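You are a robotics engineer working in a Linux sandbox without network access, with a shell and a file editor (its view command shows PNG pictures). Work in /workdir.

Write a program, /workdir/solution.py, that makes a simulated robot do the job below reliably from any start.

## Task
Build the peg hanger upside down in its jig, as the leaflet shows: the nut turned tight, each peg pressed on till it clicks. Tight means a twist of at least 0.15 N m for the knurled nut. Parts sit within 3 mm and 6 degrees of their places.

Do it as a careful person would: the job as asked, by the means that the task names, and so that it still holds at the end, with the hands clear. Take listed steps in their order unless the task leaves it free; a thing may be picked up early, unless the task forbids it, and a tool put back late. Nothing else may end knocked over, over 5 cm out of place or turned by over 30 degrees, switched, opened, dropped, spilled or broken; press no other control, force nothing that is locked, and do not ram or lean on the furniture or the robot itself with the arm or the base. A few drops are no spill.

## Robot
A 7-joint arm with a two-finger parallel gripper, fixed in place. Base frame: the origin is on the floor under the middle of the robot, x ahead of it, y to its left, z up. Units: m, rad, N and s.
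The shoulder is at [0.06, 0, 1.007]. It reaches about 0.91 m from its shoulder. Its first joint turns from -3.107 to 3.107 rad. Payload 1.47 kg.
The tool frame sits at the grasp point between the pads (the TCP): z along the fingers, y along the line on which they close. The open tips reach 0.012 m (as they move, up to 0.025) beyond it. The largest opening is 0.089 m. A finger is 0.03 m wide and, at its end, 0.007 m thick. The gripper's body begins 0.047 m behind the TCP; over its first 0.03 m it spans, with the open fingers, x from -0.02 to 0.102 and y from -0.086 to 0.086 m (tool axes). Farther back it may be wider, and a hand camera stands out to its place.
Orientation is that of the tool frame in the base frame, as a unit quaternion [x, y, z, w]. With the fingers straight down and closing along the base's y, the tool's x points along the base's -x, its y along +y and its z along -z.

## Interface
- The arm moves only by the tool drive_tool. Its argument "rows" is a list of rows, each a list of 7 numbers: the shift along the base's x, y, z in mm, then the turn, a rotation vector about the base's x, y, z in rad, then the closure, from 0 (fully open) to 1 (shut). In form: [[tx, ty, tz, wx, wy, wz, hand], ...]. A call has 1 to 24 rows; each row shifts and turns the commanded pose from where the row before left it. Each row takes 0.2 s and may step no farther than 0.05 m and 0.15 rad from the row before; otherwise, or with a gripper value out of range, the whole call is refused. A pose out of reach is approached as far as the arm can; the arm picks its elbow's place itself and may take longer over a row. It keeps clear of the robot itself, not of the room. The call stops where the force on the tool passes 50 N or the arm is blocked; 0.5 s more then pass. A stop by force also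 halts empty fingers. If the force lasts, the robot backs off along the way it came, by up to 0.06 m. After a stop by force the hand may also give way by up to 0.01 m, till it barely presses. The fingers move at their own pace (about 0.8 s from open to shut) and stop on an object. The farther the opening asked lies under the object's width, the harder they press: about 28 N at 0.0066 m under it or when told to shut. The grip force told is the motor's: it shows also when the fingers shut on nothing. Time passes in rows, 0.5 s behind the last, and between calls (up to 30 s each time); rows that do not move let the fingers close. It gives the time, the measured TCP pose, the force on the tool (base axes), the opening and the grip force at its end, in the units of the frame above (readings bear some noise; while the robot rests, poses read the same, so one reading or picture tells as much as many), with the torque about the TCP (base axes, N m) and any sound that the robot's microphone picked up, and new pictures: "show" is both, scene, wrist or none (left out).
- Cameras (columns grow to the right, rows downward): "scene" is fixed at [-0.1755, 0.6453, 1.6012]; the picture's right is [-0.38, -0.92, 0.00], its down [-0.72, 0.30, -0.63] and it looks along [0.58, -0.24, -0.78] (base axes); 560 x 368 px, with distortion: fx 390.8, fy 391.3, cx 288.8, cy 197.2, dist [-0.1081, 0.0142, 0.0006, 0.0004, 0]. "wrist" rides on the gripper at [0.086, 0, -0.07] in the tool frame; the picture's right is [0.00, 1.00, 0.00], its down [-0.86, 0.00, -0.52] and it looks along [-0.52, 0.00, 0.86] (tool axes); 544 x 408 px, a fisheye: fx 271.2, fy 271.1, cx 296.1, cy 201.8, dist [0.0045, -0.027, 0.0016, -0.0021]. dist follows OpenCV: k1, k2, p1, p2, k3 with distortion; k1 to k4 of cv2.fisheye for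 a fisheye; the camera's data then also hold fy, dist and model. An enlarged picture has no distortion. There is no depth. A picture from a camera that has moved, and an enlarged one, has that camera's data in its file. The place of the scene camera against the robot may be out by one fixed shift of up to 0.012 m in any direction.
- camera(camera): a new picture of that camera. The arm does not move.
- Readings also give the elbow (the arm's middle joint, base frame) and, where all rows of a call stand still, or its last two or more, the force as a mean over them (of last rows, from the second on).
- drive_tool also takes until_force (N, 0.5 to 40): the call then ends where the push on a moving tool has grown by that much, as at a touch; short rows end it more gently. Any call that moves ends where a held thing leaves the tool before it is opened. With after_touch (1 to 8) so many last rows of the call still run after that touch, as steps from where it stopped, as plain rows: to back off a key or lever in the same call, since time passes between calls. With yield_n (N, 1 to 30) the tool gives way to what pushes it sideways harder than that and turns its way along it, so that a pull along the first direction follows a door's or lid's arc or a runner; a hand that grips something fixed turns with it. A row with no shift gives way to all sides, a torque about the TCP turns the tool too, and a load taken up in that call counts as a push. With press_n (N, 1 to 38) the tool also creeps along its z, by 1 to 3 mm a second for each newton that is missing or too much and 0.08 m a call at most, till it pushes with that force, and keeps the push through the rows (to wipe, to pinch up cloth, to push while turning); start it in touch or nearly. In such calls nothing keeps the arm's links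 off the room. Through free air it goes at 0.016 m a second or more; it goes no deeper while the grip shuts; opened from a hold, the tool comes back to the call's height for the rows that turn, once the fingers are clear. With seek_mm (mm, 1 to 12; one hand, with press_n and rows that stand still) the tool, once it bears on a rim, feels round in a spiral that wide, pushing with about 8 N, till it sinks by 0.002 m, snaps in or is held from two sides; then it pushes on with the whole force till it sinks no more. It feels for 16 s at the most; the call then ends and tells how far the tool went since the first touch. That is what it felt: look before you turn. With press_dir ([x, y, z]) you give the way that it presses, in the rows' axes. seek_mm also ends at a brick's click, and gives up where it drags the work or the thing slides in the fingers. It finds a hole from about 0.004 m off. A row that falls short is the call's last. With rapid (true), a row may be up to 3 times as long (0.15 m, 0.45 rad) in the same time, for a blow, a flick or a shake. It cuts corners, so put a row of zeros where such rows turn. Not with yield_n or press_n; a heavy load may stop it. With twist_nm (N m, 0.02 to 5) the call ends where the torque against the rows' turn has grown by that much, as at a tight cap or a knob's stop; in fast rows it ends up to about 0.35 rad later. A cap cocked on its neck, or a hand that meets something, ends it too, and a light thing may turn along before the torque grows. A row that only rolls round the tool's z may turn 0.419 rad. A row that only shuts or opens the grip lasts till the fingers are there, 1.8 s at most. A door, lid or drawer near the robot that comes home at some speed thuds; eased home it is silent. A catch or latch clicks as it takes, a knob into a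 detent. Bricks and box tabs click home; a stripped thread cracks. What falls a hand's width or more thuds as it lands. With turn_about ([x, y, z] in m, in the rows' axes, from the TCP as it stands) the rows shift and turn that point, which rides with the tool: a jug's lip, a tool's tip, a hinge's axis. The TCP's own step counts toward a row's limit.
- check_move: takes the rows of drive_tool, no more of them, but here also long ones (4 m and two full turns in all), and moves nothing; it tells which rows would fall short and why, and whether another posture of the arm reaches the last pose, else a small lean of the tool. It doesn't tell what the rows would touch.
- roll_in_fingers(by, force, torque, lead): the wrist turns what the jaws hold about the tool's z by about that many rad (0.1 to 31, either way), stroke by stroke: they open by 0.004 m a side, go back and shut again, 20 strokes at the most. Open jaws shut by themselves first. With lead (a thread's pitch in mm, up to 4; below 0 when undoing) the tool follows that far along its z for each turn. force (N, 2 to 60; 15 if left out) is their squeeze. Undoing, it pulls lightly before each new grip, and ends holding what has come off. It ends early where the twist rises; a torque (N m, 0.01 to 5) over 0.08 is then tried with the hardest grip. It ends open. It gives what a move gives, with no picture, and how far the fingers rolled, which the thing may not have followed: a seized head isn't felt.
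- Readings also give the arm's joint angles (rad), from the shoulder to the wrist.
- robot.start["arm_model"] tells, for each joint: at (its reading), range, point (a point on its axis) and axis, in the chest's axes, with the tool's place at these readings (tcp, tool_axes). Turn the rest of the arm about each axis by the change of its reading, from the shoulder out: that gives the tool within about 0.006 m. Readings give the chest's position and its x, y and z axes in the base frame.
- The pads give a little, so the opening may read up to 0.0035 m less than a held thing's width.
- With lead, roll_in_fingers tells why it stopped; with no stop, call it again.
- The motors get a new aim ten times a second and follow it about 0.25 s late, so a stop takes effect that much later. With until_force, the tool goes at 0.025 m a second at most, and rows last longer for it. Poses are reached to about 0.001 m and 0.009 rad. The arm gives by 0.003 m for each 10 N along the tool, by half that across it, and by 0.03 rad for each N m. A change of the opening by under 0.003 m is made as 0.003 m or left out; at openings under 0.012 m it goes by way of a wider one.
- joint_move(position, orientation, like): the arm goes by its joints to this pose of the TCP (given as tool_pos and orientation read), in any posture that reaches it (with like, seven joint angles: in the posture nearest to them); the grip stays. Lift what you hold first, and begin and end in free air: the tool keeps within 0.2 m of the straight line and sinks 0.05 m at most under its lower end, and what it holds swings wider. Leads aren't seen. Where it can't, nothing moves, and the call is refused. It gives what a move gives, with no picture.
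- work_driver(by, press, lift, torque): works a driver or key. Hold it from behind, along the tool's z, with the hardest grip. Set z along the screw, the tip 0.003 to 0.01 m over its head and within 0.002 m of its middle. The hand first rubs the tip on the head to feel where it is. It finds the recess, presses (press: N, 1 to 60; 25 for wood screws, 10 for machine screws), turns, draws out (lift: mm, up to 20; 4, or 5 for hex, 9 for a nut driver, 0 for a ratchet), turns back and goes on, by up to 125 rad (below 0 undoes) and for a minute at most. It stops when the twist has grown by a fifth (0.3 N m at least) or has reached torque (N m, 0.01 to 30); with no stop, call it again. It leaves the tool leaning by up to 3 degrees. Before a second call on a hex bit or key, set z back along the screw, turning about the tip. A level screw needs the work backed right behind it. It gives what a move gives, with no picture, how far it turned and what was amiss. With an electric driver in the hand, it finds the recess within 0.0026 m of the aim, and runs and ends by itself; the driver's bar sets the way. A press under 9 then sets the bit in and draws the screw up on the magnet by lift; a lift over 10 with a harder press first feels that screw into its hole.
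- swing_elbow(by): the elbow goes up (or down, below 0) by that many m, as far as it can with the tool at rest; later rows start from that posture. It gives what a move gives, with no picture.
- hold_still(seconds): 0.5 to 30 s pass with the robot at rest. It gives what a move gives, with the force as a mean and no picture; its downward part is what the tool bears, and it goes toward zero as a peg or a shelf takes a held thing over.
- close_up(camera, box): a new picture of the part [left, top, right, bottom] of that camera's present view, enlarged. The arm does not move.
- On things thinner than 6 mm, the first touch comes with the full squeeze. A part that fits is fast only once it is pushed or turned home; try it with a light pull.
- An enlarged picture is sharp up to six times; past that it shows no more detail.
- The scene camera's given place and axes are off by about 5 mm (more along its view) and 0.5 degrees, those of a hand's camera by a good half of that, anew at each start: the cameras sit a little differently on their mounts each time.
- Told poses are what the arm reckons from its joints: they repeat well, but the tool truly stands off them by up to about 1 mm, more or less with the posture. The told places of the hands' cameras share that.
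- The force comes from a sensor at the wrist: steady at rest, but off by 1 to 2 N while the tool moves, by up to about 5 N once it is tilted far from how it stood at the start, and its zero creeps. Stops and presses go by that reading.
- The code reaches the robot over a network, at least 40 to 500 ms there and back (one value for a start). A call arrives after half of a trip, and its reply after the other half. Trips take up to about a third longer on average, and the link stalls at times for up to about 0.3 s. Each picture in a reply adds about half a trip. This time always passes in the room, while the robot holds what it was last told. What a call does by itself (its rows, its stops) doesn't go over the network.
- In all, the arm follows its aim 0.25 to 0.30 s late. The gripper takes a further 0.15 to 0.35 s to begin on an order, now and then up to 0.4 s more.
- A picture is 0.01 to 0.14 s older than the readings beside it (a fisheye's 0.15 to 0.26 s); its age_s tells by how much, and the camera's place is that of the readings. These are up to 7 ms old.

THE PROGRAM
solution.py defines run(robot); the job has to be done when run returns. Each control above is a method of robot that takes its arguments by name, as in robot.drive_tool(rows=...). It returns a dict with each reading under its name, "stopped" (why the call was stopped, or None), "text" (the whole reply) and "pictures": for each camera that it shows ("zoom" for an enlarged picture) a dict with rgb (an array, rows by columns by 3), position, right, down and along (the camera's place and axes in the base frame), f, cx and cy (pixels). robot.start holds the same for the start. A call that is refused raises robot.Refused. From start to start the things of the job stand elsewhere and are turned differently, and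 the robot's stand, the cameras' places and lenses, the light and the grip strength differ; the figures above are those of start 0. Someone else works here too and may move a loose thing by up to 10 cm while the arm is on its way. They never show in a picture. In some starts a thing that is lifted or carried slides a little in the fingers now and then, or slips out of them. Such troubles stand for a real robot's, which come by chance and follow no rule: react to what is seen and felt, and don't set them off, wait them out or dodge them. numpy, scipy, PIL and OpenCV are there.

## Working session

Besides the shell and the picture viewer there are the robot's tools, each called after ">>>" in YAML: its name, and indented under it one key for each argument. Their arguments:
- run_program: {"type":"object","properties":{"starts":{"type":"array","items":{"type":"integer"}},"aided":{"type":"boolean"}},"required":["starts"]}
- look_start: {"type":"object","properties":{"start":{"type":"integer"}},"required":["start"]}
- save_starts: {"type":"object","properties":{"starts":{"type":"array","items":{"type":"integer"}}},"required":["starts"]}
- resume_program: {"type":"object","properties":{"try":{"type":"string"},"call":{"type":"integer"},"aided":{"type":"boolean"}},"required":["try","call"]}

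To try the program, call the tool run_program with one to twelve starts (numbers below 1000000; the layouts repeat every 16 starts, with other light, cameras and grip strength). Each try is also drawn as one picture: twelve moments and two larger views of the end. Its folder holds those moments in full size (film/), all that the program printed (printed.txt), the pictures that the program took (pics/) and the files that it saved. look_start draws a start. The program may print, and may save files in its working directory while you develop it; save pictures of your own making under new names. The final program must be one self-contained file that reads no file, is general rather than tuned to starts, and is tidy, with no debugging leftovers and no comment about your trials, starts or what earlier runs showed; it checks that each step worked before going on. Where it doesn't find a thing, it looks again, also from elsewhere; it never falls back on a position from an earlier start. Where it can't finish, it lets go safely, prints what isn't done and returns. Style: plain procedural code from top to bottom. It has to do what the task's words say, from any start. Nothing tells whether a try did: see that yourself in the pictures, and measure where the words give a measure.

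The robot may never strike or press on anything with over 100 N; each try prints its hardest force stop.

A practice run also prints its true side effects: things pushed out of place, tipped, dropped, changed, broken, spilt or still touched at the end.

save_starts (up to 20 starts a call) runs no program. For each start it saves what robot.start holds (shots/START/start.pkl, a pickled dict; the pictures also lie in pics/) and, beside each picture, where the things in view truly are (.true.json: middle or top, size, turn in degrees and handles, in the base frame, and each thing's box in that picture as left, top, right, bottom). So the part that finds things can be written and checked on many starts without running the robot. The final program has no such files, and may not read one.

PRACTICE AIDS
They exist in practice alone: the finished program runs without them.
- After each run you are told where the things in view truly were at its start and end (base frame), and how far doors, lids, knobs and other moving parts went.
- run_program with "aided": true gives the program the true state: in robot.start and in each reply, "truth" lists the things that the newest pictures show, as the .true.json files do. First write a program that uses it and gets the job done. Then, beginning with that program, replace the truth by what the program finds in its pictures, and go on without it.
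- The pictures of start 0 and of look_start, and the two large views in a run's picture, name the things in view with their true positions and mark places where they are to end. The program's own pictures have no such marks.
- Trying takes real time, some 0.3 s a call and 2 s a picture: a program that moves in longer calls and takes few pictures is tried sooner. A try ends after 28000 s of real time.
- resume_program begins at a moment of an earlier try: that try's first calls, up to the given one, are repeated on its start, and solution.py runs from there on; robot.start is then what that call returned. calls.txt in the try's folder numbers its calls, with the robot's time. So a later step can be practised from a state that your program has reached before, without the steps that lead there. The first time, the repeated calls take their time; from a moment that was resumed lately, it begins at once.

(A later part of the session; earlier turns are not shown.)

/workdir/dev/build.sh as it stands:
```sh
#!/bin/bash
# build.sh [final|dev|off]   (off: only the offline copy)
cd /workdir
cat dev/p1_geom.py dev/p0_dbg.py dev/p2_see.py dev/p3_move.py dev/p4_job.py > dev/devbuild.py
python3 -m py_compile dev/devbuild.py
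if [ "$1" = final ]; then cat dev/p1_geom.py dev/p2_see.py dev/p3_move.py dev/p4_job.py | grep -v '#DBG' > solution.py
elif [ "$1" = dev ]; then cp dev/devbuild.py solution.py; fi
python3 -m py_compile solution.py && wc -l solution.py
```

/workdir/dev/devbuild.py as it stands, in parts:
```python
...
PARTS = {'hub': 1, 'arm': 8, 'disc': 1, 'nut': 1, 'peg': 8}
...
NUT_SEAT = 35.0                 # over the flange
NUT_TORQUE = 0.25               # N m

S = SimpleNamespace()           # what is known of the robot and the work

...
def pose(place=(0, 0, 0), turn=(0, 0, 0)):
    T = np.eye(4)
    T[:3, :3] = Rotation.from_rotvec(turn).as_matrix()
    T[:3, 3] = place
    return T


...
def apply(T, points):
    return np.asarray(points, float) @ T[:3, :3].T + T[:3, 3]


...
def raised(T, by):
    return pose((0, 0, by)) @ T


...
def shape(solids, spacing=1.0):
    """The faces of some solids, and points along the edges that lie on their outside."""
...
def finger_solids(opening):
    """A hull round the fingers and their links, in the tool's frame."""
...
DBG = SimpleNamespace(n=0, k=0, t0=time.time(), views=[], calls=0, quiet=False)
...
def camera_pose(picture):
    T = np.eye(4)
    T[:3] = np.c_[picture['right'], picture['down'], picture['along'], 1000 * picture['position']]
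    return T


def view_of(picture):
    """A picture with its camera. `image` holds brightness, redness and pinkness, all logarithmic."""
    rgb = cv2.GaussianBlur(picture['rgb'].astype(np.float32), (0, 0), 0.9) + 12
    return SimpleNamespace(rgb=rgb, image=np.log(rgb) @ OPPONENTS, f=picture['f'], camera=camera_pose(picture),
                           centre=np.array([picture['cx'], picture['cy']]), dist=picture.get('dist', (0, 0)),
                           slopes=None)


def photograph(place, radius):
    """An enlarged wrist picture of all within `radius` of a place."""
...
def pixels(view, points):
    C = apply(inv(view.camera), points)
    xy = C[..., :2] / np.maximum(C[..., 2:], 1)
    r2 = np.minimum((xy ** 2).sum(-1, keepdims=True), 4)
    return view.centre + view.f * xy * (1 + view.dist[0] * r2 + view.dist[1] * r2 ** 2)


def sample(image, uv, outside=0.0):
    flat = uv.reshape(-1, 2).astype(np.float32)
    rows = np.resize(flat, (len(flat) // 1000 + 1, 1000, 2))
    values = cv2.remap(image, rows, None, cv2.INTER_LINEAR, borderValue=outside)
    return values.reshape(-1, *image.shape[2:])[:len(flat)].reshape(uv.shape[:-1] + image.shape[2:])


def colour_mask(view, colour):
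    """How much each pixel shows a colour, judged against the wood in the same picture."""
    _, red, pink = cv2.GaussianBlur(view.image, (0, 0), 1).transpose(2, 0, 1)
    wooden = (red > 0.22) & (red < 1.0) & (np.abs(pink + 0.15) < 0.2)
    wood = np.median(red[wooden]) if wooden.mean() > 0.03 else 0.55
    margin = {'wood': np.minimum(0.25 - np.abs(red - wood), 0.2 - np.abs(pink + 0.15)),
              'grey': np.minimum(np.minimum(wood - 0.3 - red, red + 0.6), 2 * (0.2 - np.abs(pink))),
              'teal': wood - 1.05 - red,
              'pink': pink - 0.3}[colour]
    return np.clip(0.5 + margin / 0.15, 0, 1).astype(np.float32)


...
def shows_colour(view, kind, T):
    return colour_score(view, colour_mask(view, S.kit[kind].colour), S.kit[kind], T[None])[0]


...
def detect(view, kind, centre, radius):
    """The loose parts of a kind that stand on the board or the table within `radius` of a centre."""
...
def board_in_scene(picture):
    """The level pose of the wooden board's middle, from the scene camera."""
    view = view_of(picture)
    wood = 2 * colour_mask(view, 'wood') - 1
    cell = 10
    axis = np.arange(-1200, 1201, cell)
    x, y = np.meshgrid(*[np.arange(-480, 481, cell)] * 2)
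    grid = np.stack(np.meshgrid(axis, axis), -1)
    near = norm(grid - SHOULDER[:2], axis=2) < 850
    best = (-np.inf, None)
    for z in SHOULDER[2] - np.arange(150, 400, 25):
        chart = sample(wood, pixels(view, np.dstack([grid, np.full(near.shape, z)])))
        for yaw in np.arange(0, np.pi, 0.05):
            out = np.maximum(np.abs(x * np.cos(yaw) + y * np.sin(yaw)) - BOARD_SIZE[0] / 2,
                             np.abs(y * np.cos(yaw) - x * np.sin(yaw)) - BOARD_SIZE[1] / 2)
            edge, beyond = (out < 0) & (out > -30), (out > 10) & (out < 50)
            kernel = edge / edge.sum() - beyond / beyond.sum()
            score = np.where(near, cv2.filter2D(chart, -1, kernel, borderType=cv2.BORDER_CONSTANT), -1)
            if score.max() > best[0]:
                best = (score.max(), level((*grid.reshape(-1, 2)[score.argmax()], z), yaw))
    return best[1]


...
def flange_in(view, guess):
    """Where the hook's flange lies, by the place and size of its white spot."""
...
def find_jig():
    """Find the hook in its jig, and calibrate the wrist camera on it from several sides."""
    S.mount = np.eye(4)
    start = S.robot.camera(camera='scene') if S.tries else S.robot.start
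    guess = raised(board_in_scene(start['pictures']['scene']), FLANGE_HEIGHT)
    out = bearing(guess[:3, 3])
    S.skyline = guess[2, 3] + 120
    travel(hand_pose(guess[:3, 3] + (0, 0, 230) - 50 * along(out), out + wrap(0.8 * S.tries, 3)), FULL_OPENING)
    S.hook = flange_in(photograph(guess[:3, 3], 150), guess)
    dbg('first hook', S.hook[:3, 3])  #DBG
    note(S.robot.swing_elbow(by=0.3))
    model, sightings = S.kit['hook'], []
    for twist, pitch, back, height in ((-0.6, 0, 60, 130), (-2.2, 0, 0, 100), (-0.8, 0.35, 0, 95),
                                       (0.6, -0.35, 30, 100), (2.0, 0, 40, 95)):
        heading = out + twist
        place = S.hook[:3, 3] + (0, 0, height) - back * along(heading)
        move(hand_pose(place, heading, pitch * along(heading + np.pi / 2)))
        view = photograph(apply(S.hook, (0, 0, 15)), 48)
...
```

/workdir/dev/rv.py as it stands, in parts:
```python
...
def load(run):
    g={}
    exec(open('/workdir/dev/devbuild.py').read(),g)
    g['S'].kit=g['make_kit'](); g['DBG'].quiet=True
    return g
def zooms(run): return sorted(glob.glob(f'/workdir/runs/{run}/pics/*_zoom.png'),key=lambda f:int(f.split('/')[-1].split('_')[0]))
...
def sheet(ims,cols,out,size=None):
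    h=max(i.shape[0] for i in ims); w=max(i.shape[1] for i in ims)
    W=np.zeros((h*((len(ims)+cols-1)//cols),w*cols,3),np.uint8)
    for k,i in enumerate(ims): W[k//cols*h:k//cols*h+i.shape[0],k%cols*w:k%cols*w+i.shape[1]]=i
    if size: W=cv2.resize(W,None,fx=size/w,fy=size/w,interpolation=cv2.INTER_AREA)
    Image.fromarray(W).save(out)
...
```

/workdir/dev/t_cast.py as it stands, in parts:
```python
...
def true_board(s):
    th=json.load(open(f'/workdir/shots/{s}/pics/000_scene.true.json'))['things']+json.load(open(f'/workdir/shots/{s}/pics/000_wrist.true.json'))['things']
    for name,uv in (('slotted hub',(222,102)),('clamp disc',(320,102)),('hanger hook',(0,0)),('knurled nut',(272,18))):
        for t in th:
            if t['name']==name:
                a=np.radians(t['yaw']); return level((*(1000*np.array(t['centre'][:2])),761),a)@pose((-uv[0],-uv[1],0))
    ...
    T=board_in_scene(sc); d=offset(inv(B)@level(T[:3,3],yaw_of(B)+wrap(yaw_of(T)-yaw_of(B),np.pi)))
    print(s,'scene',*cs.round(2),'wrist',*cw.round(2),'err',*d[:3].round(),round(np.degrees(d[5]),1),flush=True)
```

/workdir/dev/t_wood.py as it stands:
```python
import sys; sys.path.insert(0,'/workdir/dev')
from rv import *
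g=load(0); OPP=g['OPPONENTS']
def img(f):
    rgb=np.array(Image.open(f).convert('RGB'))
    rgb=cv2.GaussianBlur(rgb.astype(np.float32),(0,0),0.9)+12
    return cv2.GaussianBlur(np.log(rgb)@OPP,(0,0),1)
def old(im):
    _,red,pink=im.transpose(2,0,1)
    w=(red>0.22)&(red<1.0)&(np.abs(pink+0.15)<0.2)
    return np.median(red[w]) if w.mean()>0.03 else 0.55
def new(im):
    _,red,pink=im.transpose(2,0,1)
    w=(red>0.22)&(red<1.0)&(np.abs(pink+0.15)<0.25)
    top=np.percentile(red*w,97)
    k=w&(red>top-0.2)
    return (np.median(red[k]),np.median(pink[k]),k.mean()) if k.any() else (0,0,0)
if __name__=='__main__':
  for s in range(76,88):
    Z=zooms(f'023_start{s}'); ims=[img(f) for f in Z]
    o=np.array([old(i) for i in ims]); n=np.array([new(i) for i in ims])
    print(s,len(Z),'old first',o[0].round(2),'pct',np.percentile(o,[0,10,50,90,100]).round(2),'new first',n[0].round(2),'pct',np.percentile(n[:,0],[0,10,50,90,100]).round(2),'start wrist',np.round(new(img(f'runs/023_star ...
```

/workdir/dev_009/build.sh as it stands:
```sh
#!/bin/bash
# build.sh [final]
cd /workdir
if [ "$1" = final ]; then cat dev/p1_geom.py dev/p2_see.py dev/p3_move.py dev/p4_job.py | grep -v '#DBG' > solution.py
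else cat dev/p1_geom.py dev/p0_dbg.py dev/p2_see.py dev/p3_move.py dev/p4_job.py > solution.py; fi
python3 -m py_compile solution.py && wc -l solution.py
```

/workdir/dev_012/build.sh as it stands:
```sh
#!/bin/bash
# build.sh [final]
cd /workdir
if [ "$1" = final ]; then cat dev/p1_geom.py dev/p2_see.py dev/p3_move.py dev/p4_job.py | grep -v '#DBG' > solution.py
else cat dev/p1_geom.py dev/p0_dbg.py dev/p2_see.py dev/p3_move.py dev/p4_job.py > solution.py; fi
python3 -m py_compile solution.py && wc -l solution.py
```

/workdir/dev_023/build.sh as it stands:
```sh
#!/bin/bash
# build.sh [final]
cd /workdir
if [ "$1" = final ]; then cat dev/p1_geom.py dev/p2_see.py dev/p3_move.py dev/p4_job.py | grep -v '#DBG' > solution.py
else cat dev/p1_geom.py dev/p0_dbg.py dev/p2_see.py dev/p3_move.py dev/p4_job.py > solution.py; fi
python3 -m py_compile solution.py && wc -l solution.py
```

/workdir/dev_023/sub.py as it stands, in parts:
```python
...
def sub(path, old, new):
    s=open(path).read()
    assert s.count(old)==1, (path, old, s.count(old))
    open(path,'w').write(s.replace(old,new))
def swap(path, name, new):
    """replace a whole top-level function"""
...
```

```bash
cd /workdir; for d in runs/0{09,10,11,12,13,14,15,16,17,18,19,20,21,22,23}_*; do [ -f $d/printed.txt ] && echo "$d: $(sort $d/printed.txt | uniq -c | sort -rn | cut -c5-130 | tr '\n' ';' | cut -c1-420)"; done
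```

```text
runs/009_start0:   4 peg: no loose peg is to be seen;  1 Not finished: peg failed again and again;
runs/009_start3: 
runs/009_start5: 
runs/009_start6:   1 peg: a part slipped out of the fingers;
runs/010_start17:   1 standing clear: the arm did not get there (None);  1 peg 8: the peg slipped out of the fingers;  1 arm 5: the arm did not go down;  1 Stopped, as no loose peg is to be found. Not done: peg 8.;
runs/010_start18:   4 peg 5: the arm did not get there (None);  3 peg 5: the peg did not click;  1 standing clear: the arm did not get there (None);  1 Stopped, as peg 5 went wrong again and again. Not done: peg 5, peg 6, peg 7, peg 8.;
runs/010_start19:   1 peg 6: the peg slipped out of the fingers;  1 The hanger is built.;
runs/010_start20:   1 The hanger is built.;
runs/010_start23:   1 The hanger is built.;
runs/010_start24:   1 hub: the hub did not go down;  1 arm 7: the arm did not go down;  1 arm 4: the arm did not go down;  1 The hanger is built.;
runs/010_start25:   2 peg 5: the stud cannot be made out;  2 peg 5: the peg is not where it was;  2 peg 5: the peg cannot be made out in the fingers;  1 peg 5: the peg did not click;  1 Stopped, as peg 5 went wrong again and again. Not done: peg 5, peg 6, peg 7, peg 8.;
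runs/010_start26:   1 The hanger is built.;
runs/010_start27:   1 The hanger is built.;
runs/010_start28:   1 The hanger is built.;
runs/010_start29:   3 peg 5: the arm did not get there (None);  1 peg 5: the peg did not click;  1 peg 5: the peg cannot be made out in the fingers;  1 arm 1: the arm is not where it was;  1 Stopped, as no loose peg is to be found. Not done: peg 7, peg 8.;
runs/010_start30:   1 The hanger is built.;
runs/011_start32:   7 peg 6: row 6 steps farther than a row can; nothing moved;  1 standing clear: row 6 steps farther than a row can; nothing moved;  1 drop: the peg slipped out of the fingers;  1 Stopped, as peg 6 went wrong again and again. Not done: peg 6, drop, peg 3.;
runs/011_start33:   1 hub: the hub slipped out of the fingers;  1 arm 1: the arm is not where it was;  1 The hanger is built.;
runs/011_start34:   7 peg 6: row 6 steps farther than a row can; nothing moved;  1 standing clear: row 6 steps farther than a row can; nothing moved;  1 Stopped, as peg 6 went wrong again and again. Not done: peg 6, drop, peg 3.;
runs/011_start35:   3 peg 3: the peg on its edge is not where it was;  1 peg 6: the peg is not where it was;  1 peg 3: the peg on its face is not where it was;  1 peg 3: the fingers met something on the way to the peg on its edge;  1 arm 5: the arm did not go down;  1 The hanger is built.;
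runs/011_start36:   6 peg 6: row 6 steps farther than a row can; nothing moved;  1 standing clear: row 6 steps farther than a row can; nothing moved;  1 peg 6: the peg is not where it was;  1 Stopped, as peg 6 went wrong again and again. Not done: peg 6, drop, peg 3.;
runs/011_start37:   6 peg 3: the arm did not get there (None);  1 standing clear: the arm did not get there (None);  1 peg 3: the fingers met something on the way to the peg on its edge;  1 Stopped, as peg 3 went wrong again and again. Not done: peg 3.;
runs/011_start39:   1 peg 6: the peg is not where it was;  1 peg 3: the peg is not where it was;  1 peg 3: the fingers met something on the way to the peg on its edge;  1 peg 3: the fingers did not close on the peg on its edge;  1 The hanger is built.;
runs/011_start41:   1 peg 3: the fingers met something on the way to the peg on its edge;  1 peg 3: the arm did not get there (None);  1 The hanger is built.;
runs/011_start42:   6 peg 3: row 6 steps farther than a row can; nothing moved;  2 peg 6: the peg is not where it was;  1 standing clear: row 6 steps farther than a row can; nothing moved;  1 peg 6: the peg on its face is not where it was;  1 peg 6: the arm did not get there (stopped in row 1: the arm was blocked (arm near the robot's body); the commanded pose is;  1 peg 3: the fingers did not close on the peg on its face;  1 Stopped,
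runs/011_start44:   6 peg 3: row 6 steps farther than a row can; nothing moved;  1 standing clear: row 6 steps farther than a row can; nothing moved;  1 peg 6: the peg on its face is not where it was;  1 peg 6: the peg on its edge is not where it was;  1 peg 6: the peg is not where it was;  1 peg 6: the fingers met something on the way to the peg on its face;  1 peg 3: the peg is not where it was;  1 Stopped, as peg 3 went wrong again
runs/011_start45:   2 peg 6: the peg on its face is not where it was;  2 peg 6: the peg on its edge is not where it was;  2 peg 6: the peg is not where it was;  1 standing clear: the arm did not get there (None);  1 peg 6: the arm did not get there (None);  1 arm 6: the arm did not go down;  1 arm 1: the arm did not go down;  1 Stopped, as peg 6 went wrong again and again. Not done: peg 6, drop, peg 3.;
runs/011_start46:   4 peg 6: the fingers met something on the way to the peg on its edge;  2 peg 6: the peg is not where it was;  1 peg 6: the peg on its edge is not where it was;  1 Stopped, as peg 6 went wrong again and again. Not done: peg 6, drop, peg 3.;
runs/012_start52:   1 The hanger is built.;
runs/012_start53:   1 The hanger is built.;
runs/012_start54:   1 The hanger is built.;
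runs/012_start55:   1 The hanger is built.;
runs/012_start56:   1 The hanger is built.;
runs/012_start57:   1 peg 8: the peg slipped out of the fingers;  1 The hanger is built.;
runs/012_start58:   1 The hanger is built.;
runs/012_start59:   1 The hanger is built.;
runs/012_start60:   1 The hanger is built.;
runs/012_start61:   6 arm 6: the arm did not go down;  1 arm 6: the arm is not to be seen at its place;  1 Stopped, as arm 6 went wrong again and again. Not done: arm 6, arm 7, arm 8, clamp disc, nut, peg 5, peg 4, peg 6, peg 3, ;
runs/012_start62:   1 The hanger is built.;
runs/012_start63:   1 arm 8: the arm slipped out of the fingers;  1 arm 7: the arm did not go down;  1 Stopped, as no loose arm is to be found. Not done: arm 8, clamp disc, nut, peg 5, peg 4, peg 6, peg 3, peg 7, peg 2, peg 8;
runs/013_start100:   6 peg 5: the fingers met something on the way to the peg;  2 peg 5: the arm did not get there (stopped in row 11: the force on the tool passed its limit at 50 N (the readings are from;  2 arm 3: the arm is not where it was;  1 peg 5: the arm did not get there (stopped in row 13: the force on the tool passed its limit at 50 N (the readings are from;  1 drop: the arm is not where it was;  1 Stopped, as peg 5 went wro
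runs/013_start101:   2 arm 6: the arm is not where it was;  2 arm 3: the arm is not where it was;  1 drop: the peg slipped out of the fingers;  1 drop: the arm is not where it was;  1 The hanger is built.;
runs/013_start102:   2 arm 3: the arm is not where it was;  1 drop: the arm is not where it was;  1 arm 6: the arm is not where it was;  1 The hanger is built.;
runs/013_start103:   3 arm 3: the arm is not where it was;  2 arm 6: the arm is not where it was;  1 peg 5: the arm did not get there (None);  1 drop: the arm is not where it was;  1 arm 1: the arm is not where it was;  1 The hanger is built.;
runs/013_start104:   3 arm 3: the arm is not where it was;  2 peg 3: the peg did not click;  1 peg 3: the peg cannot be made out in the fingers;  1 drop: the arm is not where it was;  1 arm 6: the arm is not where it was;  1 The hanger is built.;
runs/013_start105:   3 arm 3: the arm is not where it was;  1 drop: the peg slipped out of the fingers;  1 drop: the arm is not where it was;  1 arm 6: the arm is not where it was;  1 The hanger is built.;
runs/014_start100:   2 arm 6: the arm is not where it was;  1 The hanger is built.;
runs/014_start101:   1 arm 3: the fingers did not close on the arm;  1 The hanger is built.;
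runs/014_start102:   2 peg 3: the peg is not where it was;  1 drop: the fingers met something on the way to the arm;  1 arm 3: the fingers met something on the way to the arm;  1 The hanger is built.;
runs/014_start104:   1 drop: the fingers met something on the way to the arm;  1 arm 3: the fingers met something on the way to the arm;  1 The hanger is built.;
runs/014_start106:   2 hub: the hub cannot be made out in the fingers;  1 hub: the hub is not where it was;  1 drop: the fingers met something on the way to the arm;  1 arm 3: the fingers met something on the way to the arm;  1 The hanger is built.;
runs/014_start107:   9 arm 6: the arm did not get there (None);  1 standing clear: the arm did not get there (None);  1 drop: the arm is not where it was;  1 Stopped, as arm 6 went wrong again and again. Not done: arm 6, drop, peg 5, drop, peg 3.;
runs/015_start108:   8 arm 6: the arm did not get there (None);  1 standing clear: the arm did not get there (None);  1 arm 6: the arm does not stay upright;  1 Stopped, as arm 6 went wrong again and again. Not done: arm 6, drop, arm 4.;
runs/015_start109:   9 arm 4: the arm does not stay upright;  1 drop: the arm is not where it was;  1 Stopped, as arm 4 went wrong again and again. Not done: arm 4.;
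runs/015_start110:   9 arm 6: the arm did not get there (None);  1 standing clear: the arm did not get there (None);  1 Stopped, as arm 6 went wrong again and again. Not done: arm 6, drop, arm 4.;
runs/015_start111:   9 arm 2: the arm did not get there (None);  1 standing clear: the arm did not get there (None);  1 Stopped, as arm 2 went wrong again and again. Not done: arm 2, drop, arm 6, drop, arm 4.;
runs/015_start112:   9 arm 2: the arm did not get there (None);  1 standing clear: the arm did not get there (None);  1 Stopped, as arm 2 went wrong again and again. Not done: arm 2, drop, arm 6, drop, arm 4.;
runs/017_start110:   1 The hanger is built.;
runs/018_start64:   1 The hanger is built.;
runs/018_start65:   1 hub: the hub is not where it was;  1 hub: the hub has slid too far in the fingers;  1 hub: the arm did not get there (stopped in row 9: the arm was blocked (hand on something outside); the commanded pose is n;  1 hub: the arm did not get there (stopped in row 8: the arm was blocked (hand on something outside); the commanded pose is n;  1 hub: the arm did not get there (stopped in row 19: the arm was blocked (hand
runs/018_start66:   1 The hanger is built.;
runs/018_start67:   1 The hanger is built.;
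runs/018_start68:   1 The hanger is built.;
runs/018_start69:   1 hub: the hub is not where it was;  1 The hanger is built.;
runs/018_start70:   9 peg 1: the fingers met something on the way to the peg;  1 peg 8: the peg slipped out of the fingers;  1 hub: the hub slipped out of the fingers;  1 Stopped, as peg 1 went wrong again and again. Not done: peg 1.;
runs/018_start71:   1 The hanger is built.;
runs/018_start72:   1 The hanger is built.;
runs/018_start73:   1 The hanger is built.;
runs/018_start74:   1 The hanger is built.;
runs/018_start75:   1 The hanger is built.;
runs/020_start65:   3 hub: the hub cannot be made out in the fingers;  1 The hanger is built.;
runs/021_start65:   1 hub: the hub has slid too far in the fingers;  1 The hanger is built.;
runs/022_start70:   1 The hanger is built.;
runs/023_start76:   1 The hanger is built.;
runs/023_start77:   6 hub: the hub lies so that it cannot be gripped;  1 hub: the hub slipped out of the fingers;  1 hub: the fingers did not close on the hub;  1 Stopped, as no loose hub is to be found. Not done: hub, arm 1, arm 2, arm 3, arm 4, arm 5, arm 6, arm 7, arm 8, clamp disc;
runs/023_start78:   1 The hanger is built.;
runs/023_start79:   1 The hanger is built.;
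runs/023_start80:   1 The hanger is built.;
runs/023_start81:   1 The hanger is built.;
runs/023_start82:   1 The hanger is built.;
runs/023_start83:   1 nut: the nut did not meet the stem;  1 The hanger is built.;
runs/023_start84:   1 arm 3: the arm is not where it was;  1 The hanger is built.;
runs/023_start85:   1 The hanger is built.;
runs/023_start86:   1 The hanger is built.;
runs/023_start87:   1 arm 1: the arm is not where it was;  1 The hanger is built.;
```

```bash
cd /workdir/dev; cat sub.py; python3 - <<'E'
from sub import *
swap(p2,'colour_mask','''def colour_cast(view):
    """How the light and the camera shift the colours, judged by the reddest large area that may be wood."""
    _, red, pink = cv2.GaussianBlur(view.image, (0, 0), 1).transpose(2, 0, 1)
    warm = (red < 1.0) & (np.abs(pink - WOOD[1]) < 0.25)
    wooden = warm & (red > np.percentile(red * warm, 97) - 0.2)
    return np.median(view.image[wooden, 1:], 0) - WOOD if wooden.any() else np.zeros(2)


def colour_mask(view, colour):
    """How much each pixel shows a colour."""
    red, pink = (cv2.GaussianBlur(view.image, (0, 0), 1)[..., 1:] - S.cast).transpose(2, 0, 1)
    margin = {'wood': np.minimum(0.25 - np.abs(red - WOOD[0]), 0.2 - np.abs(pink - WOOD[1])),
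              'grey': np.minimum(np.minimum(0.25 - red, red + 0.6), 2 * (0.2 - np.abs(pink))),
              'teal': -0.5 - red,
              'pink': pink - 0.3}[colour]
    return np.clip(0.5 + margin / 0.15, 0, 1).astype(np.float32)
''')
sub(p1,"NUT_TORQUE = 0.25               # N m\n","NUT_TORQUE = 0.25               # N m\nWOOD = (0.55, -0.15)            # its redness and pinkness in white light\n")
sub(p2,"""    view = view_of(picture)
    wood = 2""","""    view = view_of(picture)
    S.cast = colour_cast(view)
    wood = 2""")
sub(p4,"""    S.hook = flange_in(photograph(guess[:3, 3], 150), guess)
""","""    view = photograph(guess[:3, 3], 150)
    S.cast = colour_cast(view)
    S.hook = flange_in(view, guess)
""")
sub('t_cast.py',"print(s,'scene',*cs.round(2),","print(s,'scene',*cs.round(2),'est',*(S.cast+WOOD).round(2),")
E
./build.sh off; (python3 t_cast.py 0 2 > /tmp/c0 & python3 t_cast.py 1 2 > /tmp/c1; wait); cat /tmp/c0 /tmp/c1 | sort -n | awk '{e=sqrt($14*$14+$15*$15); print $0, "  xy", int(e)}' > /tmp/c; sort -k19 -n -r /tmp/c | head -12; echo; awk '{print ($16<0?-$16:$16), $0}' /tmp/c | sort -n -r | head -12
```

```text
p1,p2,p3,p4=[f'/workdir/dev/{n}.py' for n in ('p1_geom','p2_see','p3_move','p4_job')]
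def sub(path, old, new):
    s=open(path).read()
    assert s.count(old)==1, (path, old, s.count(old))
    open(path,'w').write(s.replace(old,new))
def swap(path, name, new):
    """replace a whole top-level function"""
    import re
    s=open(path).read()
    m=re.search(r'^def '+name+r'\(.*?(?=^\S|\Z)(?<=\n)', s.replace('\ndef '+name+'(', '\ndef '+name+'(',1), re.S|re.M)
    i=s.index('def '+name+'(') if s.startswith('def '+name+'(') else s.index('\ndef '+name+'(')+1
    j=re.search(r'\n\n\n(?=\S)|\Z', s[i:]).start()+i
    tail=s[j:] if s[j:] else '\n'
    open(path,'w').write(s[:i]+new.strip('\n')+tail)
1462 solution.py
212 scene 4.79 0.64 -0.2 est 0.61 -0.18 wrist 4.98 0.63 -0.18 err 60.0 -30.0 21.0 -0.4   xy 67
294 scene 4.84 0.68 -0.15 est 0.63 -0.13 wrist 4.84 0.48 -0.2 err -45.0 -20.0 21.0 1.7   xy 49
288 scene 5.02 0.52 -0.16 est 0.38 -0.07 wrist 5.14 0.55 -0.17 err 39.0 -30.0 46.0 -0.4   xy 49
258 scene 4.87 0.47 -0.11 est 0.45 -0.11 wrist 4.93 0.47 -0.12 err 46.0 -9.0 46.0 -0.4   xy 46
281 scene 4.75 0.66 -0.14 est 0.58 -0.1 wrist 4.72 0.63 -0.17 err -39.0 -15.0 21.0 -0.4   xy 41
5 scene 4.8 0.53 -0.1 est 0.5 -0.09 wrist 4.75 0.52 -0.12 err 35.0 -20.0 -4.0 -1.2   xy 40
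298 scene 4.85 0.55 -0.15 est 0.44 -0.09 wrist 4.88 0.53 -0.16 err -38.0 -15.0 46.0 -0.4   xy 40
241 scene 4.95 0.45 -0.13 est 0.42 -0.13 wrist 5.11 0.39 -0.16 err 38.0 -15.0 21.0 -0.4   xy 40
276 scene 4.93 0.42 -0.17 est 0.39 -0.16 wrist 4.92 0.48 -0.16 err -32.0 -23.0 21.0 -0.4   xy 39
213 scene 4.76 0.49 -0.16 est 0.46 -0.15 wrist 4.94 0.54 -0.14 err 25.0 -30.0 21.0 1.7   xy 39
2 scene 4.8 0.51 -0.17 est 0.46 -0.14 wrist 4.9 0.54 -0.16 err 25.0 -30.0 21.0 -0.4   xy 39
231 scene 4.7 0.52 -0.18 est 0.44 -0.14 wrist 4.77 0.48 -0.16 err 32.0 -22.0 21.0 -0.4   xy 38

46.0 4 scene 4.89 0.5 -0.14 est 0.46 -0.13 wrist 4.82 0.58 -0.12 err -4.0 -9.0 46.0 -0.4   xy 9
46.0 298 scene 4.85 0.55 -0.15 est 0.44 -0.09 wrist 4.88 0.53 -0.16 err -38.0 -15.0 46.0 -0.4   xy 40
46.0 288 scene 5.02 0.52 -0.16 est 0.38 -0.07 wrist 5.14 0.55 -0.17 err 39.0 -30.0 46.0 -0.4   xy 49
46.0 285 scene 4.71 0.48 -0.15 est 0.39 -0.11 wrist 4.82 0.53 -0.13 err 11.0 -16.0 46.0 -0.4   xy 19
46.0 258 scene 4.87 0.47 -0.11 est 0.45 -0.11 wrist 4.93 0.47 -0.12 err 46.0 -9.0 46.0 -0.4   xy 46
21.0 9 scene 4.77 0.56 -0.17 est 0.54 -0.16 wrist 4.87 0.52 -0.15 err 18.0 -1.0 21.0 -0.4   xy 18
21.0 79 scene 4.63 0.56 -0.15 est 0.54 -0.15 wrist 4.75 0.82 -0.06 err 32.0 -1.0 21.0 -0.4   xy 32
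21.0 7 scene 4.67 0.41 -0.14 est 0.38 -0.13 wrist 4.95 0.4 -0.17 err 11.0 -1.0 21.0 -0.4   xy 11
21.0 3 scene 4.81 0.6 -0.16 est 0.56 -0.14 wrist 4.87 0.56 -0.18 err -25.0 -15.0 21.0 -0.4   xy 29
21.0 299 scene 4.84 0.44 -0.14 est 0.42 -0.14 wrist 4.99 0.46 -0.15 err -4.0 -1.0 21.0 -0.4   xy 4
21.0 297 scene 4.66 0.46 -0.1 est 0.45 -0.1 wrist 4.9 0.41 -0.14 err 4.0 -29.0 21.0 -0.4   xy 29
21.0 296 scene 4.9 0.62 -0.17 est 0.58 -0.16 wrist 4.79 0.62 -0.17 err -25.0 0.0 21.0 1.7   xy 25
```

```bash
cd /workdir/dev; cat > t_cast2.py <<'E'
from t_cast import *
D=[]
for s in sorted(int(d.split('/')[-1]) for d in glob.glob('/workdir/shots/*')):
    st=pickle.load(open(f'/workdir/shots/{s}/start.pkl','rb')); B=true_board(s)
    P=apply(B,[(u,v,0) for u in range(-180,181,10) for v in range(-140,141,10)])
    v=view_of(st['pictures']['scene']); cs=np.median(sample(v.image,pixels(v,P)),0)
    D.append((s,cv2.GaussianBlur(v.image,(0,0),1),cs))
for pct in (97,98,99):
  for back in (0.2,0.15,0.1,0.05):
   for top in (1.0,0.9):
    E=[]
    for s,im,cs in D:
        _,red,pink=im.transpose(2,0,1)
        warm=(red<top)&(np.abs(pink+0.15)<0.25)
        w=warm&(red>np.percentile(red*warm,pct)-back)
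        E.append(np.median(im[w,1:],0)-cs[1:])
    E=np.array(E); print(pct,back,top,np.percentile(E[:,0],[0,5,50,95,100]).round(2),np.percentile(E[:,1],[0,50,100]).round(2))
E
python3 t_cast2.py
```

```text
97 0.2 1.0 [-0.15 -0.05 -0.03 -0.02 -0.01] [-0.    0.01  0.11]
97 0.2 0.9 [-0.15 -0.05 -0.03 -0.02 -0.01] [-0.    0.01  0.11]
97 0.15 1.0 [-0.08 -0.03 -0.02 -0.01 -0.01] [-0.    0.    0.05]
97 0.15 0.9 [-0.08 -0.04 -0.02 -0.01 -0.01] [-0.    0.    0.05]
97 0.1 1.0 [-0.04 -0.02 -0.01 -0.    0.  ] [-0.01  0.    0.02]
97 0.1 0.9 [-0.04 -0.02 -0.01 -0.    0.  ] [-0.01  0.    0.02]
97 0.05 1.0 [-0.02 -0.    0.01  0.03  0.05] [-0.01 -0.    0.01]
97 0.05 0.9 [-0.02 -0.    0.01  0.03  0.04] [-0.01 -0.    0.01]
98 0.2 1.0 [-0.13 -0.04 -0.02 -0.01 -0.01] [-0.    0.01  0.07]
98 0.2 0.9 [-0.13 -0.05 -0.02 -0.01 -0.01] [-0.    0.01  0.07]
98 0.15 1.0 [-0.06 -0.03 -0.01 -0.    0.  ] [-0.01  0.    0.04]
98 0.15 0.9 [-0.06 -0.03 -0.01 -0.    0.  ] [-0.01  0.    0.04]
98 0.1 1.0 [-0.03 -0.01 -0.01  0.03  0.05] [-0.01  0.    0.01]
98 0.1 0.9 [-0.03 -0.01 -0.01  0.02  0.05] [-0.01  0.    0.01]
98 0.05 1.0 [-0.01  0.    0.01  0.11  0.13] [-0.02 -0.    0.  ]
98 0.05 0.9 [-0.01  0.    0.01  0.1   0.13] [-0.02 -0.    0.  ]
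99 0.2 1.0 [-0.07 -0.03 -0.02 -0.    0.03] [-0.01  0.    0.04]
99 0.2 0.9 [-0.07 -0.04 -0.02 -0.    0.03] [-0.01  0.    0.04]
99 0.15 1.0 [-0.04 -0.02 -0.01  0.03  0.11] [-0.02  0.    0.02]
99 0.15 0.9 [-0.04 -0.02 -0.01  0.03  0.11] [-0.02  0.    0.02]
99 0.1 1.0 [-0.02 -0.01  0.    0.12  0.17] [-0.02 -0.    0.01]
99 0.1 0.9 [-0.02 -0.01 -0.    0.11  0.17] [-0.02 -0.    0.01]
99 0.05 1.0 [0.   0.01 0.03 0.18 0.22] [-0.18 -0.    0.01]
99 0.05 0.9 [0.   0.01 0.02 0.17 0.22] [-0.17 -0.    0.01]
```

```bash
cd /workdir/dev; cat > t_cast3.py <<'E'
from t_wood import *
for s in range(76,88):
    im=img(zooms(f'023_start{s}')[0]); _,red,pink=im.transpose(2,0,1)
    warm=(red<1.0)&(np.abs(pink+0.15)<0.25)
    print(s,old(im).round(2),[np.median(im[warm&(red>np.percentile(red*warm,97)-b),1:],0).round(2) for b in (0.2,0.15,0.12,0.1)], np.percentile(red*warm,[90,97,99]).round(2))
E
python3 t_cast3.py
```

```text
76 0.58 [array([ 0.58, -0.16], dtype=float32), array([ 0.59, -0.16], dtype=float32), array([ 0.59, -0.16], dtype=float32), array([ 0.61, -0.16], dtype=float32)] [0.63 0.67 0.7 ]
77 0.45 [array([ 0.45, -0.14], dtype=float32), array([ 0.45, -0.14], dtype=float32), array([ 0.46, -0.14], dtype=float32), array([ 0.47, -0.14], dtype=float32)] [0.5  0.53 0.55]
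78 0.54 [array([ 0.55, -0.15], dtype=float32), array([ 0.55, -0.15], dtype=float32), array([ 0.55, -0.15], dtype=float32), array([ 0.57, -0.15], dtype=float32)] [0.59 0.63 0.66]
79 0.8 [array([ 0.82, -0.06], dtype=float32), array([ 0.82, -0.07], dtype=float32), array([ 0.82, -0.07], dtype=float32), array([ 0.83, -0.06], dtype=float32)] [0.87 0.89 0.91]
80 0.58 [array([ 0.58, -0.18], dtype=float32), array([ 0.58, -0.18], dtype=float32), array([ 0.59, -0.18], dtype=float32), array([ 0.6 , -0.18], dtype=float32)] [0.63 0.67 0.7 ]
81 0.5 [array([ 0.5 , -0.12], dtype=float32), array([ 0.51, -0.13], dtype=float32), array([ 0.52, -0.13], dtype=float32), array([ 0.53, -0.13], dtype=float32)] [0.56 0.59 0.62]
82 0.53 [array([ 0.53, -0.12], dtype=float32), array([ 0.53, -0.12], dtype=float32), array([ 0.53, -0.12], dtype=float32), array([ 0.54, -0.12], dtype=float32)] [0.58 0.6  0.62]
83 0.52 [array([ 0.52, -0.1 ], dtype=float32), array([ 0.53, -0.1 ], dtype=float32), array([ 0.54, -0.1 ], dtype=float32), array([ 0.55, -0.1 ], dtype=float32)] [0.58 0.61 0.63]
84 0.43 [array([ 0.43, -0.2 ], dtype=float32), array([ 0.43, -0.2 ], dtype=float32), array([ 0.44, -0.2 ], dtype=float32), array([ 0.45, -0.2 ], dtype=float32)] [0.48 0.51 0.53]
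85 0.5 [array([ 0.5 , -0.15], dtype=float32), array([ 0.5 , -0.15], dtype=float32), array([ 0.51, -0.15], dtype=float32), array([ 0.52, -0.15], dtype=float32)] [0.55 0.59 0.62]
86 0.57 [array([ 0.57, -0.14], dtype=float32), array([ 0.57, -0.14], dtype=float32), array([ 0.58, -0.14], dtype=float32), array([ 0.59, -0.14], dtype=float32)] [0.62 0.65 0.67]
87 0.58 [array([ 0.59, -0.19], dtype=float32), array([ 0.59, -0.19], dtype=float32), array([ 0.6 , -0.19], dtype=float32), array([ 0.61, -0.19], dtype=float32)] [0.64 0.67 0.69]
```

>>> save_starts:
  starts: [76,77,78,80,81,82,83,84,85,86,87]

```text
shots/76: start.pkl, pics/000_scene.true.json, pics/000_wrist.true.json
shots/77: start.pkl, pics/000_scene.true.json, pics/000_wrist.true.json
shots/78: start.pkl, pics/000_scene.true.json, pics/000_wrist.true.json
shots/80: start.pkl, pics/000_scene.true.json, pics/000_wrist.true.json
shots/81: start.pkl, pics/000_scene.true.json, pics/000_wrist.true.json
shots/82: start.pkl, pics/000_scene.true.json, pics/000_wrist.true.json
shots/83: start.pkl, pics/000_scene.true.json, pics/000_wrist.true.json
shots/84: start.pkl, pics/000_scene.true.json, pics/000_wrist.true.json
shots/85: start.pkl, pics/000_scene.true.json, pics/000_wrist.true.json
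shots/86: start.pkl, pics/000_scene.true.json, pics/000_wrist.true.json
shots/87: start.pkl, pics/000_scene.true.json, pics/000_wrist.true.json
```

```bash
cd /workdir/dev; python3 - <<'E'
from sub import *
sub(p2,"warm = (red < 1.0) &","warm = (red < 1.1) &")
sub(p2,"97) - 0.2)","97) - 0.13)")
E
./build.sh off; head -40 ../runs/023_start79/calls.txt | cut -c1-200; grep -n "close_up" ../runs/023_start76/calls.txt | head -12 | cut -c1-150
```

```text
1462 solution.py
1 8.1 s drive_tool
2 8.2 s close_up
3 9.1 s swing_elbow
4 10.9 s drive_tool
5 11.0 s close_up
6 14.6 s drive_tool
7 14.7 s close_up
8 18.3 s drive_tool
9 18.5 s close_up
10 22.4 s drive_tool
11 22.5 s close_up
12 26.1 s drive_tool
13 26.2 s close_up
14 27.2 s drive_tool
15 32.6 s drive_tool
16 33.8 s drive_tool
17 33.9 s close_up
18 42.4 s drive_tool
19 47.8 s drive_tool
20 47.9 s close_up
21 49.0 s drive_tool
22 54.4 s drive_tool
23 54.4 s close_up
24 62.3 s drive_tool
25 67.7 s drive_tool
26 67.8 s close_up
27 69.0 s drive_tool
28 71.1 s drive_tool
29 71.2 s close_up
30 74.7 s drive_tool
31 74.7 s close_up
32 78.4 s drive_tool
33 78.5 s close_up
34 82.1 s drive_tool
35 82.2 s close_up
36 83.9 s drive_tool
37 84.0 s close_up
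38 87.6 s drive_tool
39 87.7 s close_up
40 91.3 s drive_tool
2:2 8.6 s close_up
5:5 12.1 s close_up
7:7 16.2 s close_up
9:9 20.3 s close_up
11:11 24.6 s close_up
13:13 28.7 s close_up
17:17 37.1 s close_up
20:20 53.2 s close_up
22:22 63.4 s close_up
27:27 73.0 s close_up
32:32 84.3 s close_up
34:34 88.6 s close_up
```

```bash
cd /workdir/dev; cat > t_cast4.py <<'E'
from t_cast import *
def zview(f):
    m=json.load(open(f[:-3]+'json')); m['position']=np.array(m['position']); m['rgb']=np.array(Image.open(f).convert('RGB'))
    v=view_of(m); lens=inv(pose(1000*np.array(st['tool_pos']),Rotation.from_quat(st['orientation']).as_rotvec()))@camera_pose(st['pictures']['wrist'])
    v.raw=m['rgb']
    return v
if __name__=='__main__':
  ims=[]
  for s in range(76,88):
    st=pickle.load(open(f'/workdir/shots/{s}/start.pkl','rb')); S.board=true_board(s); S.hook=raised(S.board,58)
    S.built=[('hook',S.hook),('ring',S.hook)]; S.loose=[]
    Z=zooms(f'023_start{s}'); S.cast=colour_cast(zview(Z[0]))
    for f in Z[6:8]:
        v=zview(f); v.fingers=(shape(finger_solids(89),50),pose((0,0,5000)))
        ray=v.camera[:3,:3]@np.r_[(np.array(v.image.shape[1::-1])/2-v.centre)/v.f,1]; c=v.camera[:3,3]+ray*(761-v.camera[2,3])/ray[2]
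        found=[(k,T) for k in PARTS for T in detect(v,k,c,170)]
        print(s,S.cast.round(2),{k:sum(a==k for a,_ in found) for k in PARTS},'min colour',{k:round(float(min(shows_colour(v,k,T) for a,T in found if a==k)),2) for k in PARTS if any(a==k for a,_ in found)},flush=True)
        if s in (79,84):
            ims+= [v.raw,(255*np.dstack([colour_mask(v,c) for c in ('pink','grey','teal')])).astype(np.uint8)]
  sheet(ims,4,'/workdir/pics/a.png',400)
E
python3 t_cast4.py
```

```text
76 [ 0.04 -0.01] {'hub': 1, 'arm': 0, 'disc': 1, 'nut': 1, 'peg': 8} min colour {'hub': 1.0, 'disc': 1.0, 'nut': 1.0, 'peg': 0.72}
76 [ 0.04 -0.01] {'hub': 0, 'arm': 8, 'disc': 0, 'nut': 0, 'peg': 0} min colour {'arm': 0.7}
77 [-0.09  0.01] {'hub': 1, 'arm': 0, 'disc': 1, 'nut': 1, 'peg': 8} min colour {'hub': 1.0, 'disc': 1.0, 'nut': 1.0, 'peg': 0.73}
77 [-0.09  0.01] {'hub': 0, 'arm': 8, 'disc': 0, 'nut': 0, 'peg': 0} min colour {'arm': 0.7}
78 [ 0. -0.] {'hub': 1, 'arm': 0, 'disc': 1, 'nut': 1, 'peg': 8} min colour {'hub': 0.99, 'disc': 1.0, 'nut': 1.0, 'peg': 0.73}
78 [ 0. -0.] {'hub': 0, 'arm': 8, 'disc': 0, 'nut': 0, 'peg': 0} min colour {'arm': 0.72}
79 [0.27 0.08] {'hub': 1, 'arm': 0, 'disc': 1, 'nut': 1, 'peg': 8} min colour {'hub': 1.0, 'disc': 1.0, 'nut': 1.0, 'peg': 0.71}
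79 [0.27 0.08] {'hub': 0, 'arm': 8, 'disc': 0, 'nut': 0, 'peg': 0} min colour {'arm': 0.64}
80 [ 0.04 -0.03] {'hub': 1, 'arm': 0, 'disc': 1, 'nut': 1, 'peg': 8} min colour {'hub': 0.99, 'disc': 1.0, 'nut': 1.0, 'peg': 0.75}
80 [ 0.04 -0.03] {'hub': 0, 'arm': 8, 'disc': 0, 'nut': 0, 'peg': 0} min colour {'arm': 0.67}
81 [-0.04  0.02] {'hub': 1, 'arm': 0, 'disc': 1, 'nut': 1, 'peg': 8} min colour {'hub': 1.0, 'disc': 1.0, 'nut': 1.0, 'peg': 0.71}
81 [-0.04  0.02] {'hub': 0, 'arm': 8, 'disc': 0, 'nut': 0, 'peg': 0} min colour {'arm': 0.7}
82 [-0.02  0.03] {'hub': 1, 'arm': 0, 'disc': 1, 'nut': 1, 'peg': 8} min colour {'hub': 0.99, 'disc': 1.0, 'nut': 1.0, 'peg': 0.74}
82 [-0.02  0.03] {'hub': 0, 'arm': 8, 'disc': 0, 'nut': 0, 'peg': 0} min colour {'arm': 0.7}
83 [-0.01  0.05] {'hub': 1, 'arm': 0, 'disc': 1, 'nut': 1, 'peg': 8} min colour {'hub': 1.0, 'disc': 1.0, 'nut': 1.0, 'peg': 0.71}
83 [-0.01  0.05] {'hub': 0, 'arm': 8, 'disc': 0, 'nut': 0, 'peg': 0} min colour {'arm': 0.69}
84 [-0.11 -0.05] {'hub': 1, 'arm': 0, 'disc': 1, 'nut': 1, 'peg': 8} min colour {'hub': 0.98, 'disc': 1.0, 'nut': 1.0, 'peg': 0.74}
84 [-0.11 -0.05] {'hub': 0, 'arm': 8, 'disc': 0, 'nut': 0, 'peg': 0} min colour {'arm': 0.69}
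85 [-0.04 -0.  ] {'hub': 1, 'arm': 0, 'disc': 1, 'nut': 1, 'peg': 8} min colour {'hub': 0.99, 'disc': 1.0, 'nut': 1.0, 'peg': 0.73}
85 [-0.04 -0.  ] {'hub': 0, 'arm': 8, 'disc': 0, 'nut': 0, 'peg': 0} min colour {'arm': 0.69}
86 [0.02 0.01] {'hub': 1, 'arm': 0, 'disc': 1, 'nut': 1, 'peg': 8} min colour {'hub': 0.99, 'disc': 1.0, 'nut': 1.0, 'peg': 0.75}
86 [0.02 0.01] {'hub': 0, 'arm': 8, 'disc': 0, 'nut': 0, 'peg': 0} min colour {'arm': 0.69}
87 [ 0.04 -0.04] {'hub': 1, 'arm': 0, 'disc': 1, 'nut': 0, 'peg': 8} min colour {'hub': 0.99, 'disc': 1.0, 'peg': 0.74}
87 [ 0.04 -0.04] {'hub': 0, 'arm': 8, 'disc': 0, 'nut': 0, 'peg': 0} min colour {'arm': 0.68}
```

View /workdir/pics/a.png

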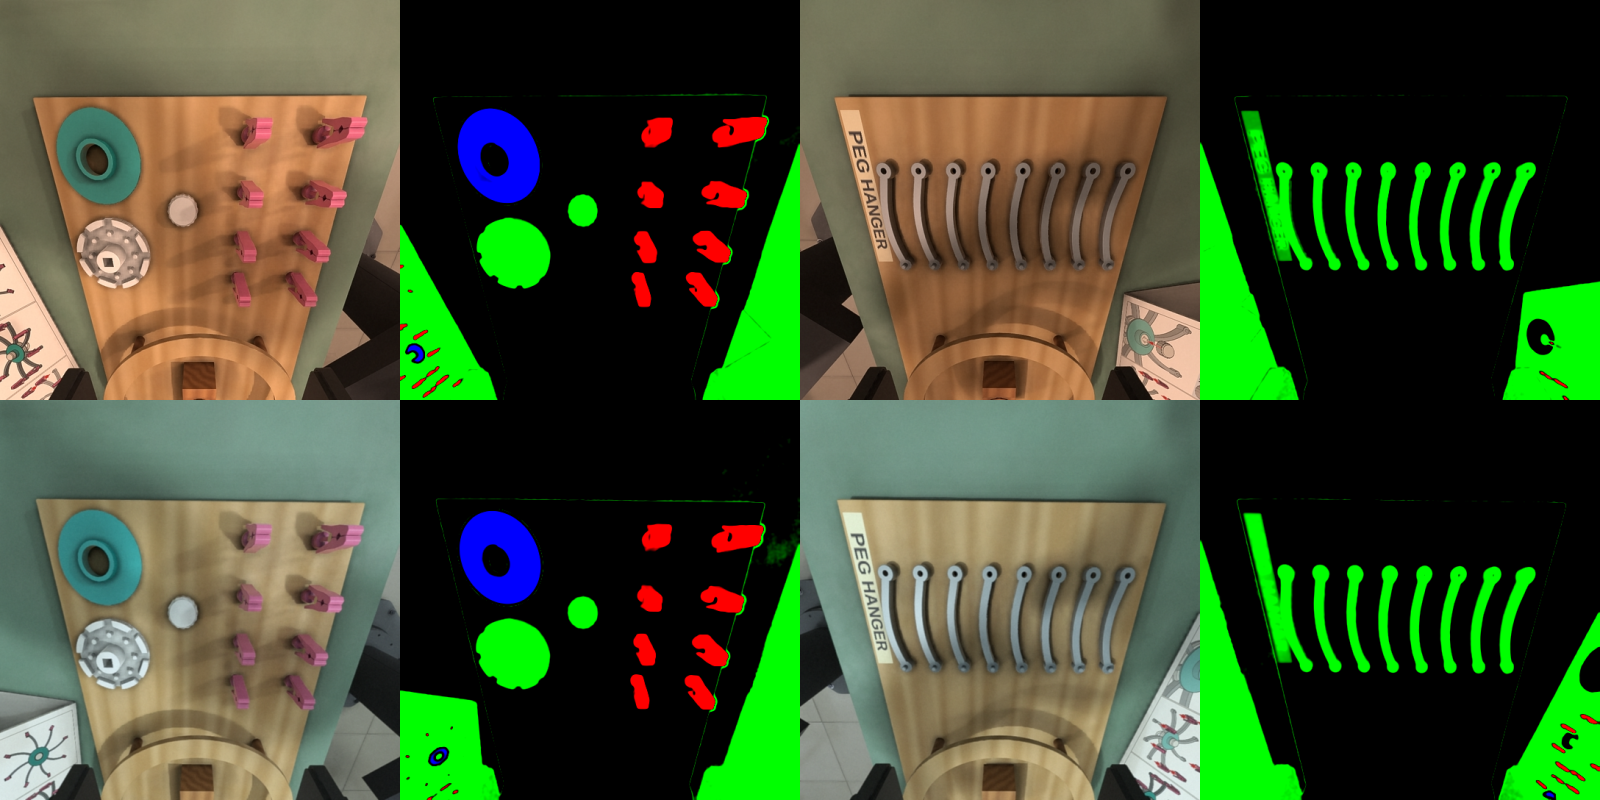

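```bash
cd /workdir/dev; cat > t_cast5.py <<'E'
import t_cast4
from t_cast4 import *
for s in range(76,88):
    st=t_cast4.st=pickle.load(open(f'/workdir/shots/{s}/start.pkl','rb')); S.board=true_board(s); S.hook=raised(S.board,58)
    S.built=[('hook',S.hook),('ring',S.hook)]; S.loose=[]
    Z=zooms(f'023_start{s}'); S.cast=colour_cast(zview(Z[0]))
    v=zview(Z[6]); v.fingers=(shape(finger_solids(89),50),pose((0,0,5000)))
    DBG.quiet=2; print(s); detect(v,'nut',apply(S.board,(272,18,0)),30)
    if s==87: Image.fromarray(v.raw).save('/workdir/pics/a.png')
E
python3 t_cast5.py; grep -n "roll_in" -B22 ../runs/023_start83/calls.txt | head -40; ls ../runs/023_start83/pics | tr '\n' ' ' | sed 's/[0-9]*_zoom.json //g'
```

```text
76
      cand nut [620.87 129.74 773.04] 0.09 0.83 1.0
77
      cand nut [617.27 268.23 773.  ] 17.0 0.85 1.0
78
      cand nut [ 480.46 -342.83  772.98] 3.05 0.9 1.0
79
      cand nut [583.7  161.77 773.03] 23.4 0.83 1.0
80
      cand nut [619.2  270.27 773.  ] 1.33 0.9 1.0
81
      cand nut [690.24 126.79 772.98] 24.04 0.84 1.0
82
      cand nut [616.95 272.07 772.98] 17.51 0.75 1.0
83
      cand nut [657.69 159.28 773.02] 24.22 0.8 1.0
84
      cand nut [651.33 232.58 772.99] 18.99 0.78 1.0
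85
      cand nut [ 477.63 -244.54  772.98] 0.11 0.86 1.0
86
      cand nut [ 478.25 -246.75  773.  ] 0.63 0.78 1.0
87
      cand nut [547.91 197.67 772.99] -2.17 0.83 1.0
144-144 283.8 s drive_tool
145-145 285.3 s drive_tool
146-146 288.6 s drive_tool
147-147 288.8 s close_up
148-148 290.3 s drive_tool
149-149 294.2 s drive_tool
150-150 295.5 s drive_tool
151-151 297.0 s drive_tool
152-152 297.1 s close_up
153-153 300.4 s drive_tool
154-154 300.5 s close_up
155-155 302.3 s drive_tool
156-156 304.0 s drive_tool
157-157 305.5 s drive_tool
158-158 308.6 s drive_tool
159-159 308.7 s close_up
160-160 310.2 s drive_tool
161-161 313.1 s drive_tool
162-162 314.6 s drive_tool
163-163 314.8 s close_up
164-164 316.2 s drive_tool
165-165 318.8 s drive_tool
166:166 385.7 s roll_in_fingers
167:167 451.1 s roll_in_fingers
168:168 486.9 s roll_in_fingers
000_scene.json 000_scene.png 000_wrist.json 000_wrist.png 003_zoom.png 006_zoom.png 009_zoom.png 011_zoom.png 014_zoom.png 016_zoom.png 023_zoom.png 028_zoom.png 031_zoom.png 037_zoom.png 045_zoom.png 048_zoom.png 054_zoom.png 062_zoom.png 065_zoom.png 071_zoom.png 077_zoom.png 079_zoom.png 085_zoom.png 092_zoom.png 094_zoom.png 100_zoom.png 106_zoom.png 108_zoom.png 116_zoom.png 121_zoom.png 125_zoom.png 132_zoom.png 137_zoom.png 141_zoom.png 148_zoom.png 154_zoom.png 158_zoom.png 163_zoom.png 171_zoom.png 173_zoom.png 179_zoom.png 184_zoom.png 187_zoom.png 192_zoom.png 196_zoom.png 207_zoom.png 209_zoom.png 214_zoom.png 233_zoom.png 238_zoom.png 257_zoom.png 264_zoom.png 280_zoom.png 286_zoom.png 300_zoom.png 305_zoom.png 320_zoom.png 325_zoom.png 340_zoom.png 345_zoom.png 358_zoom.png 364_zoom.png 
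```

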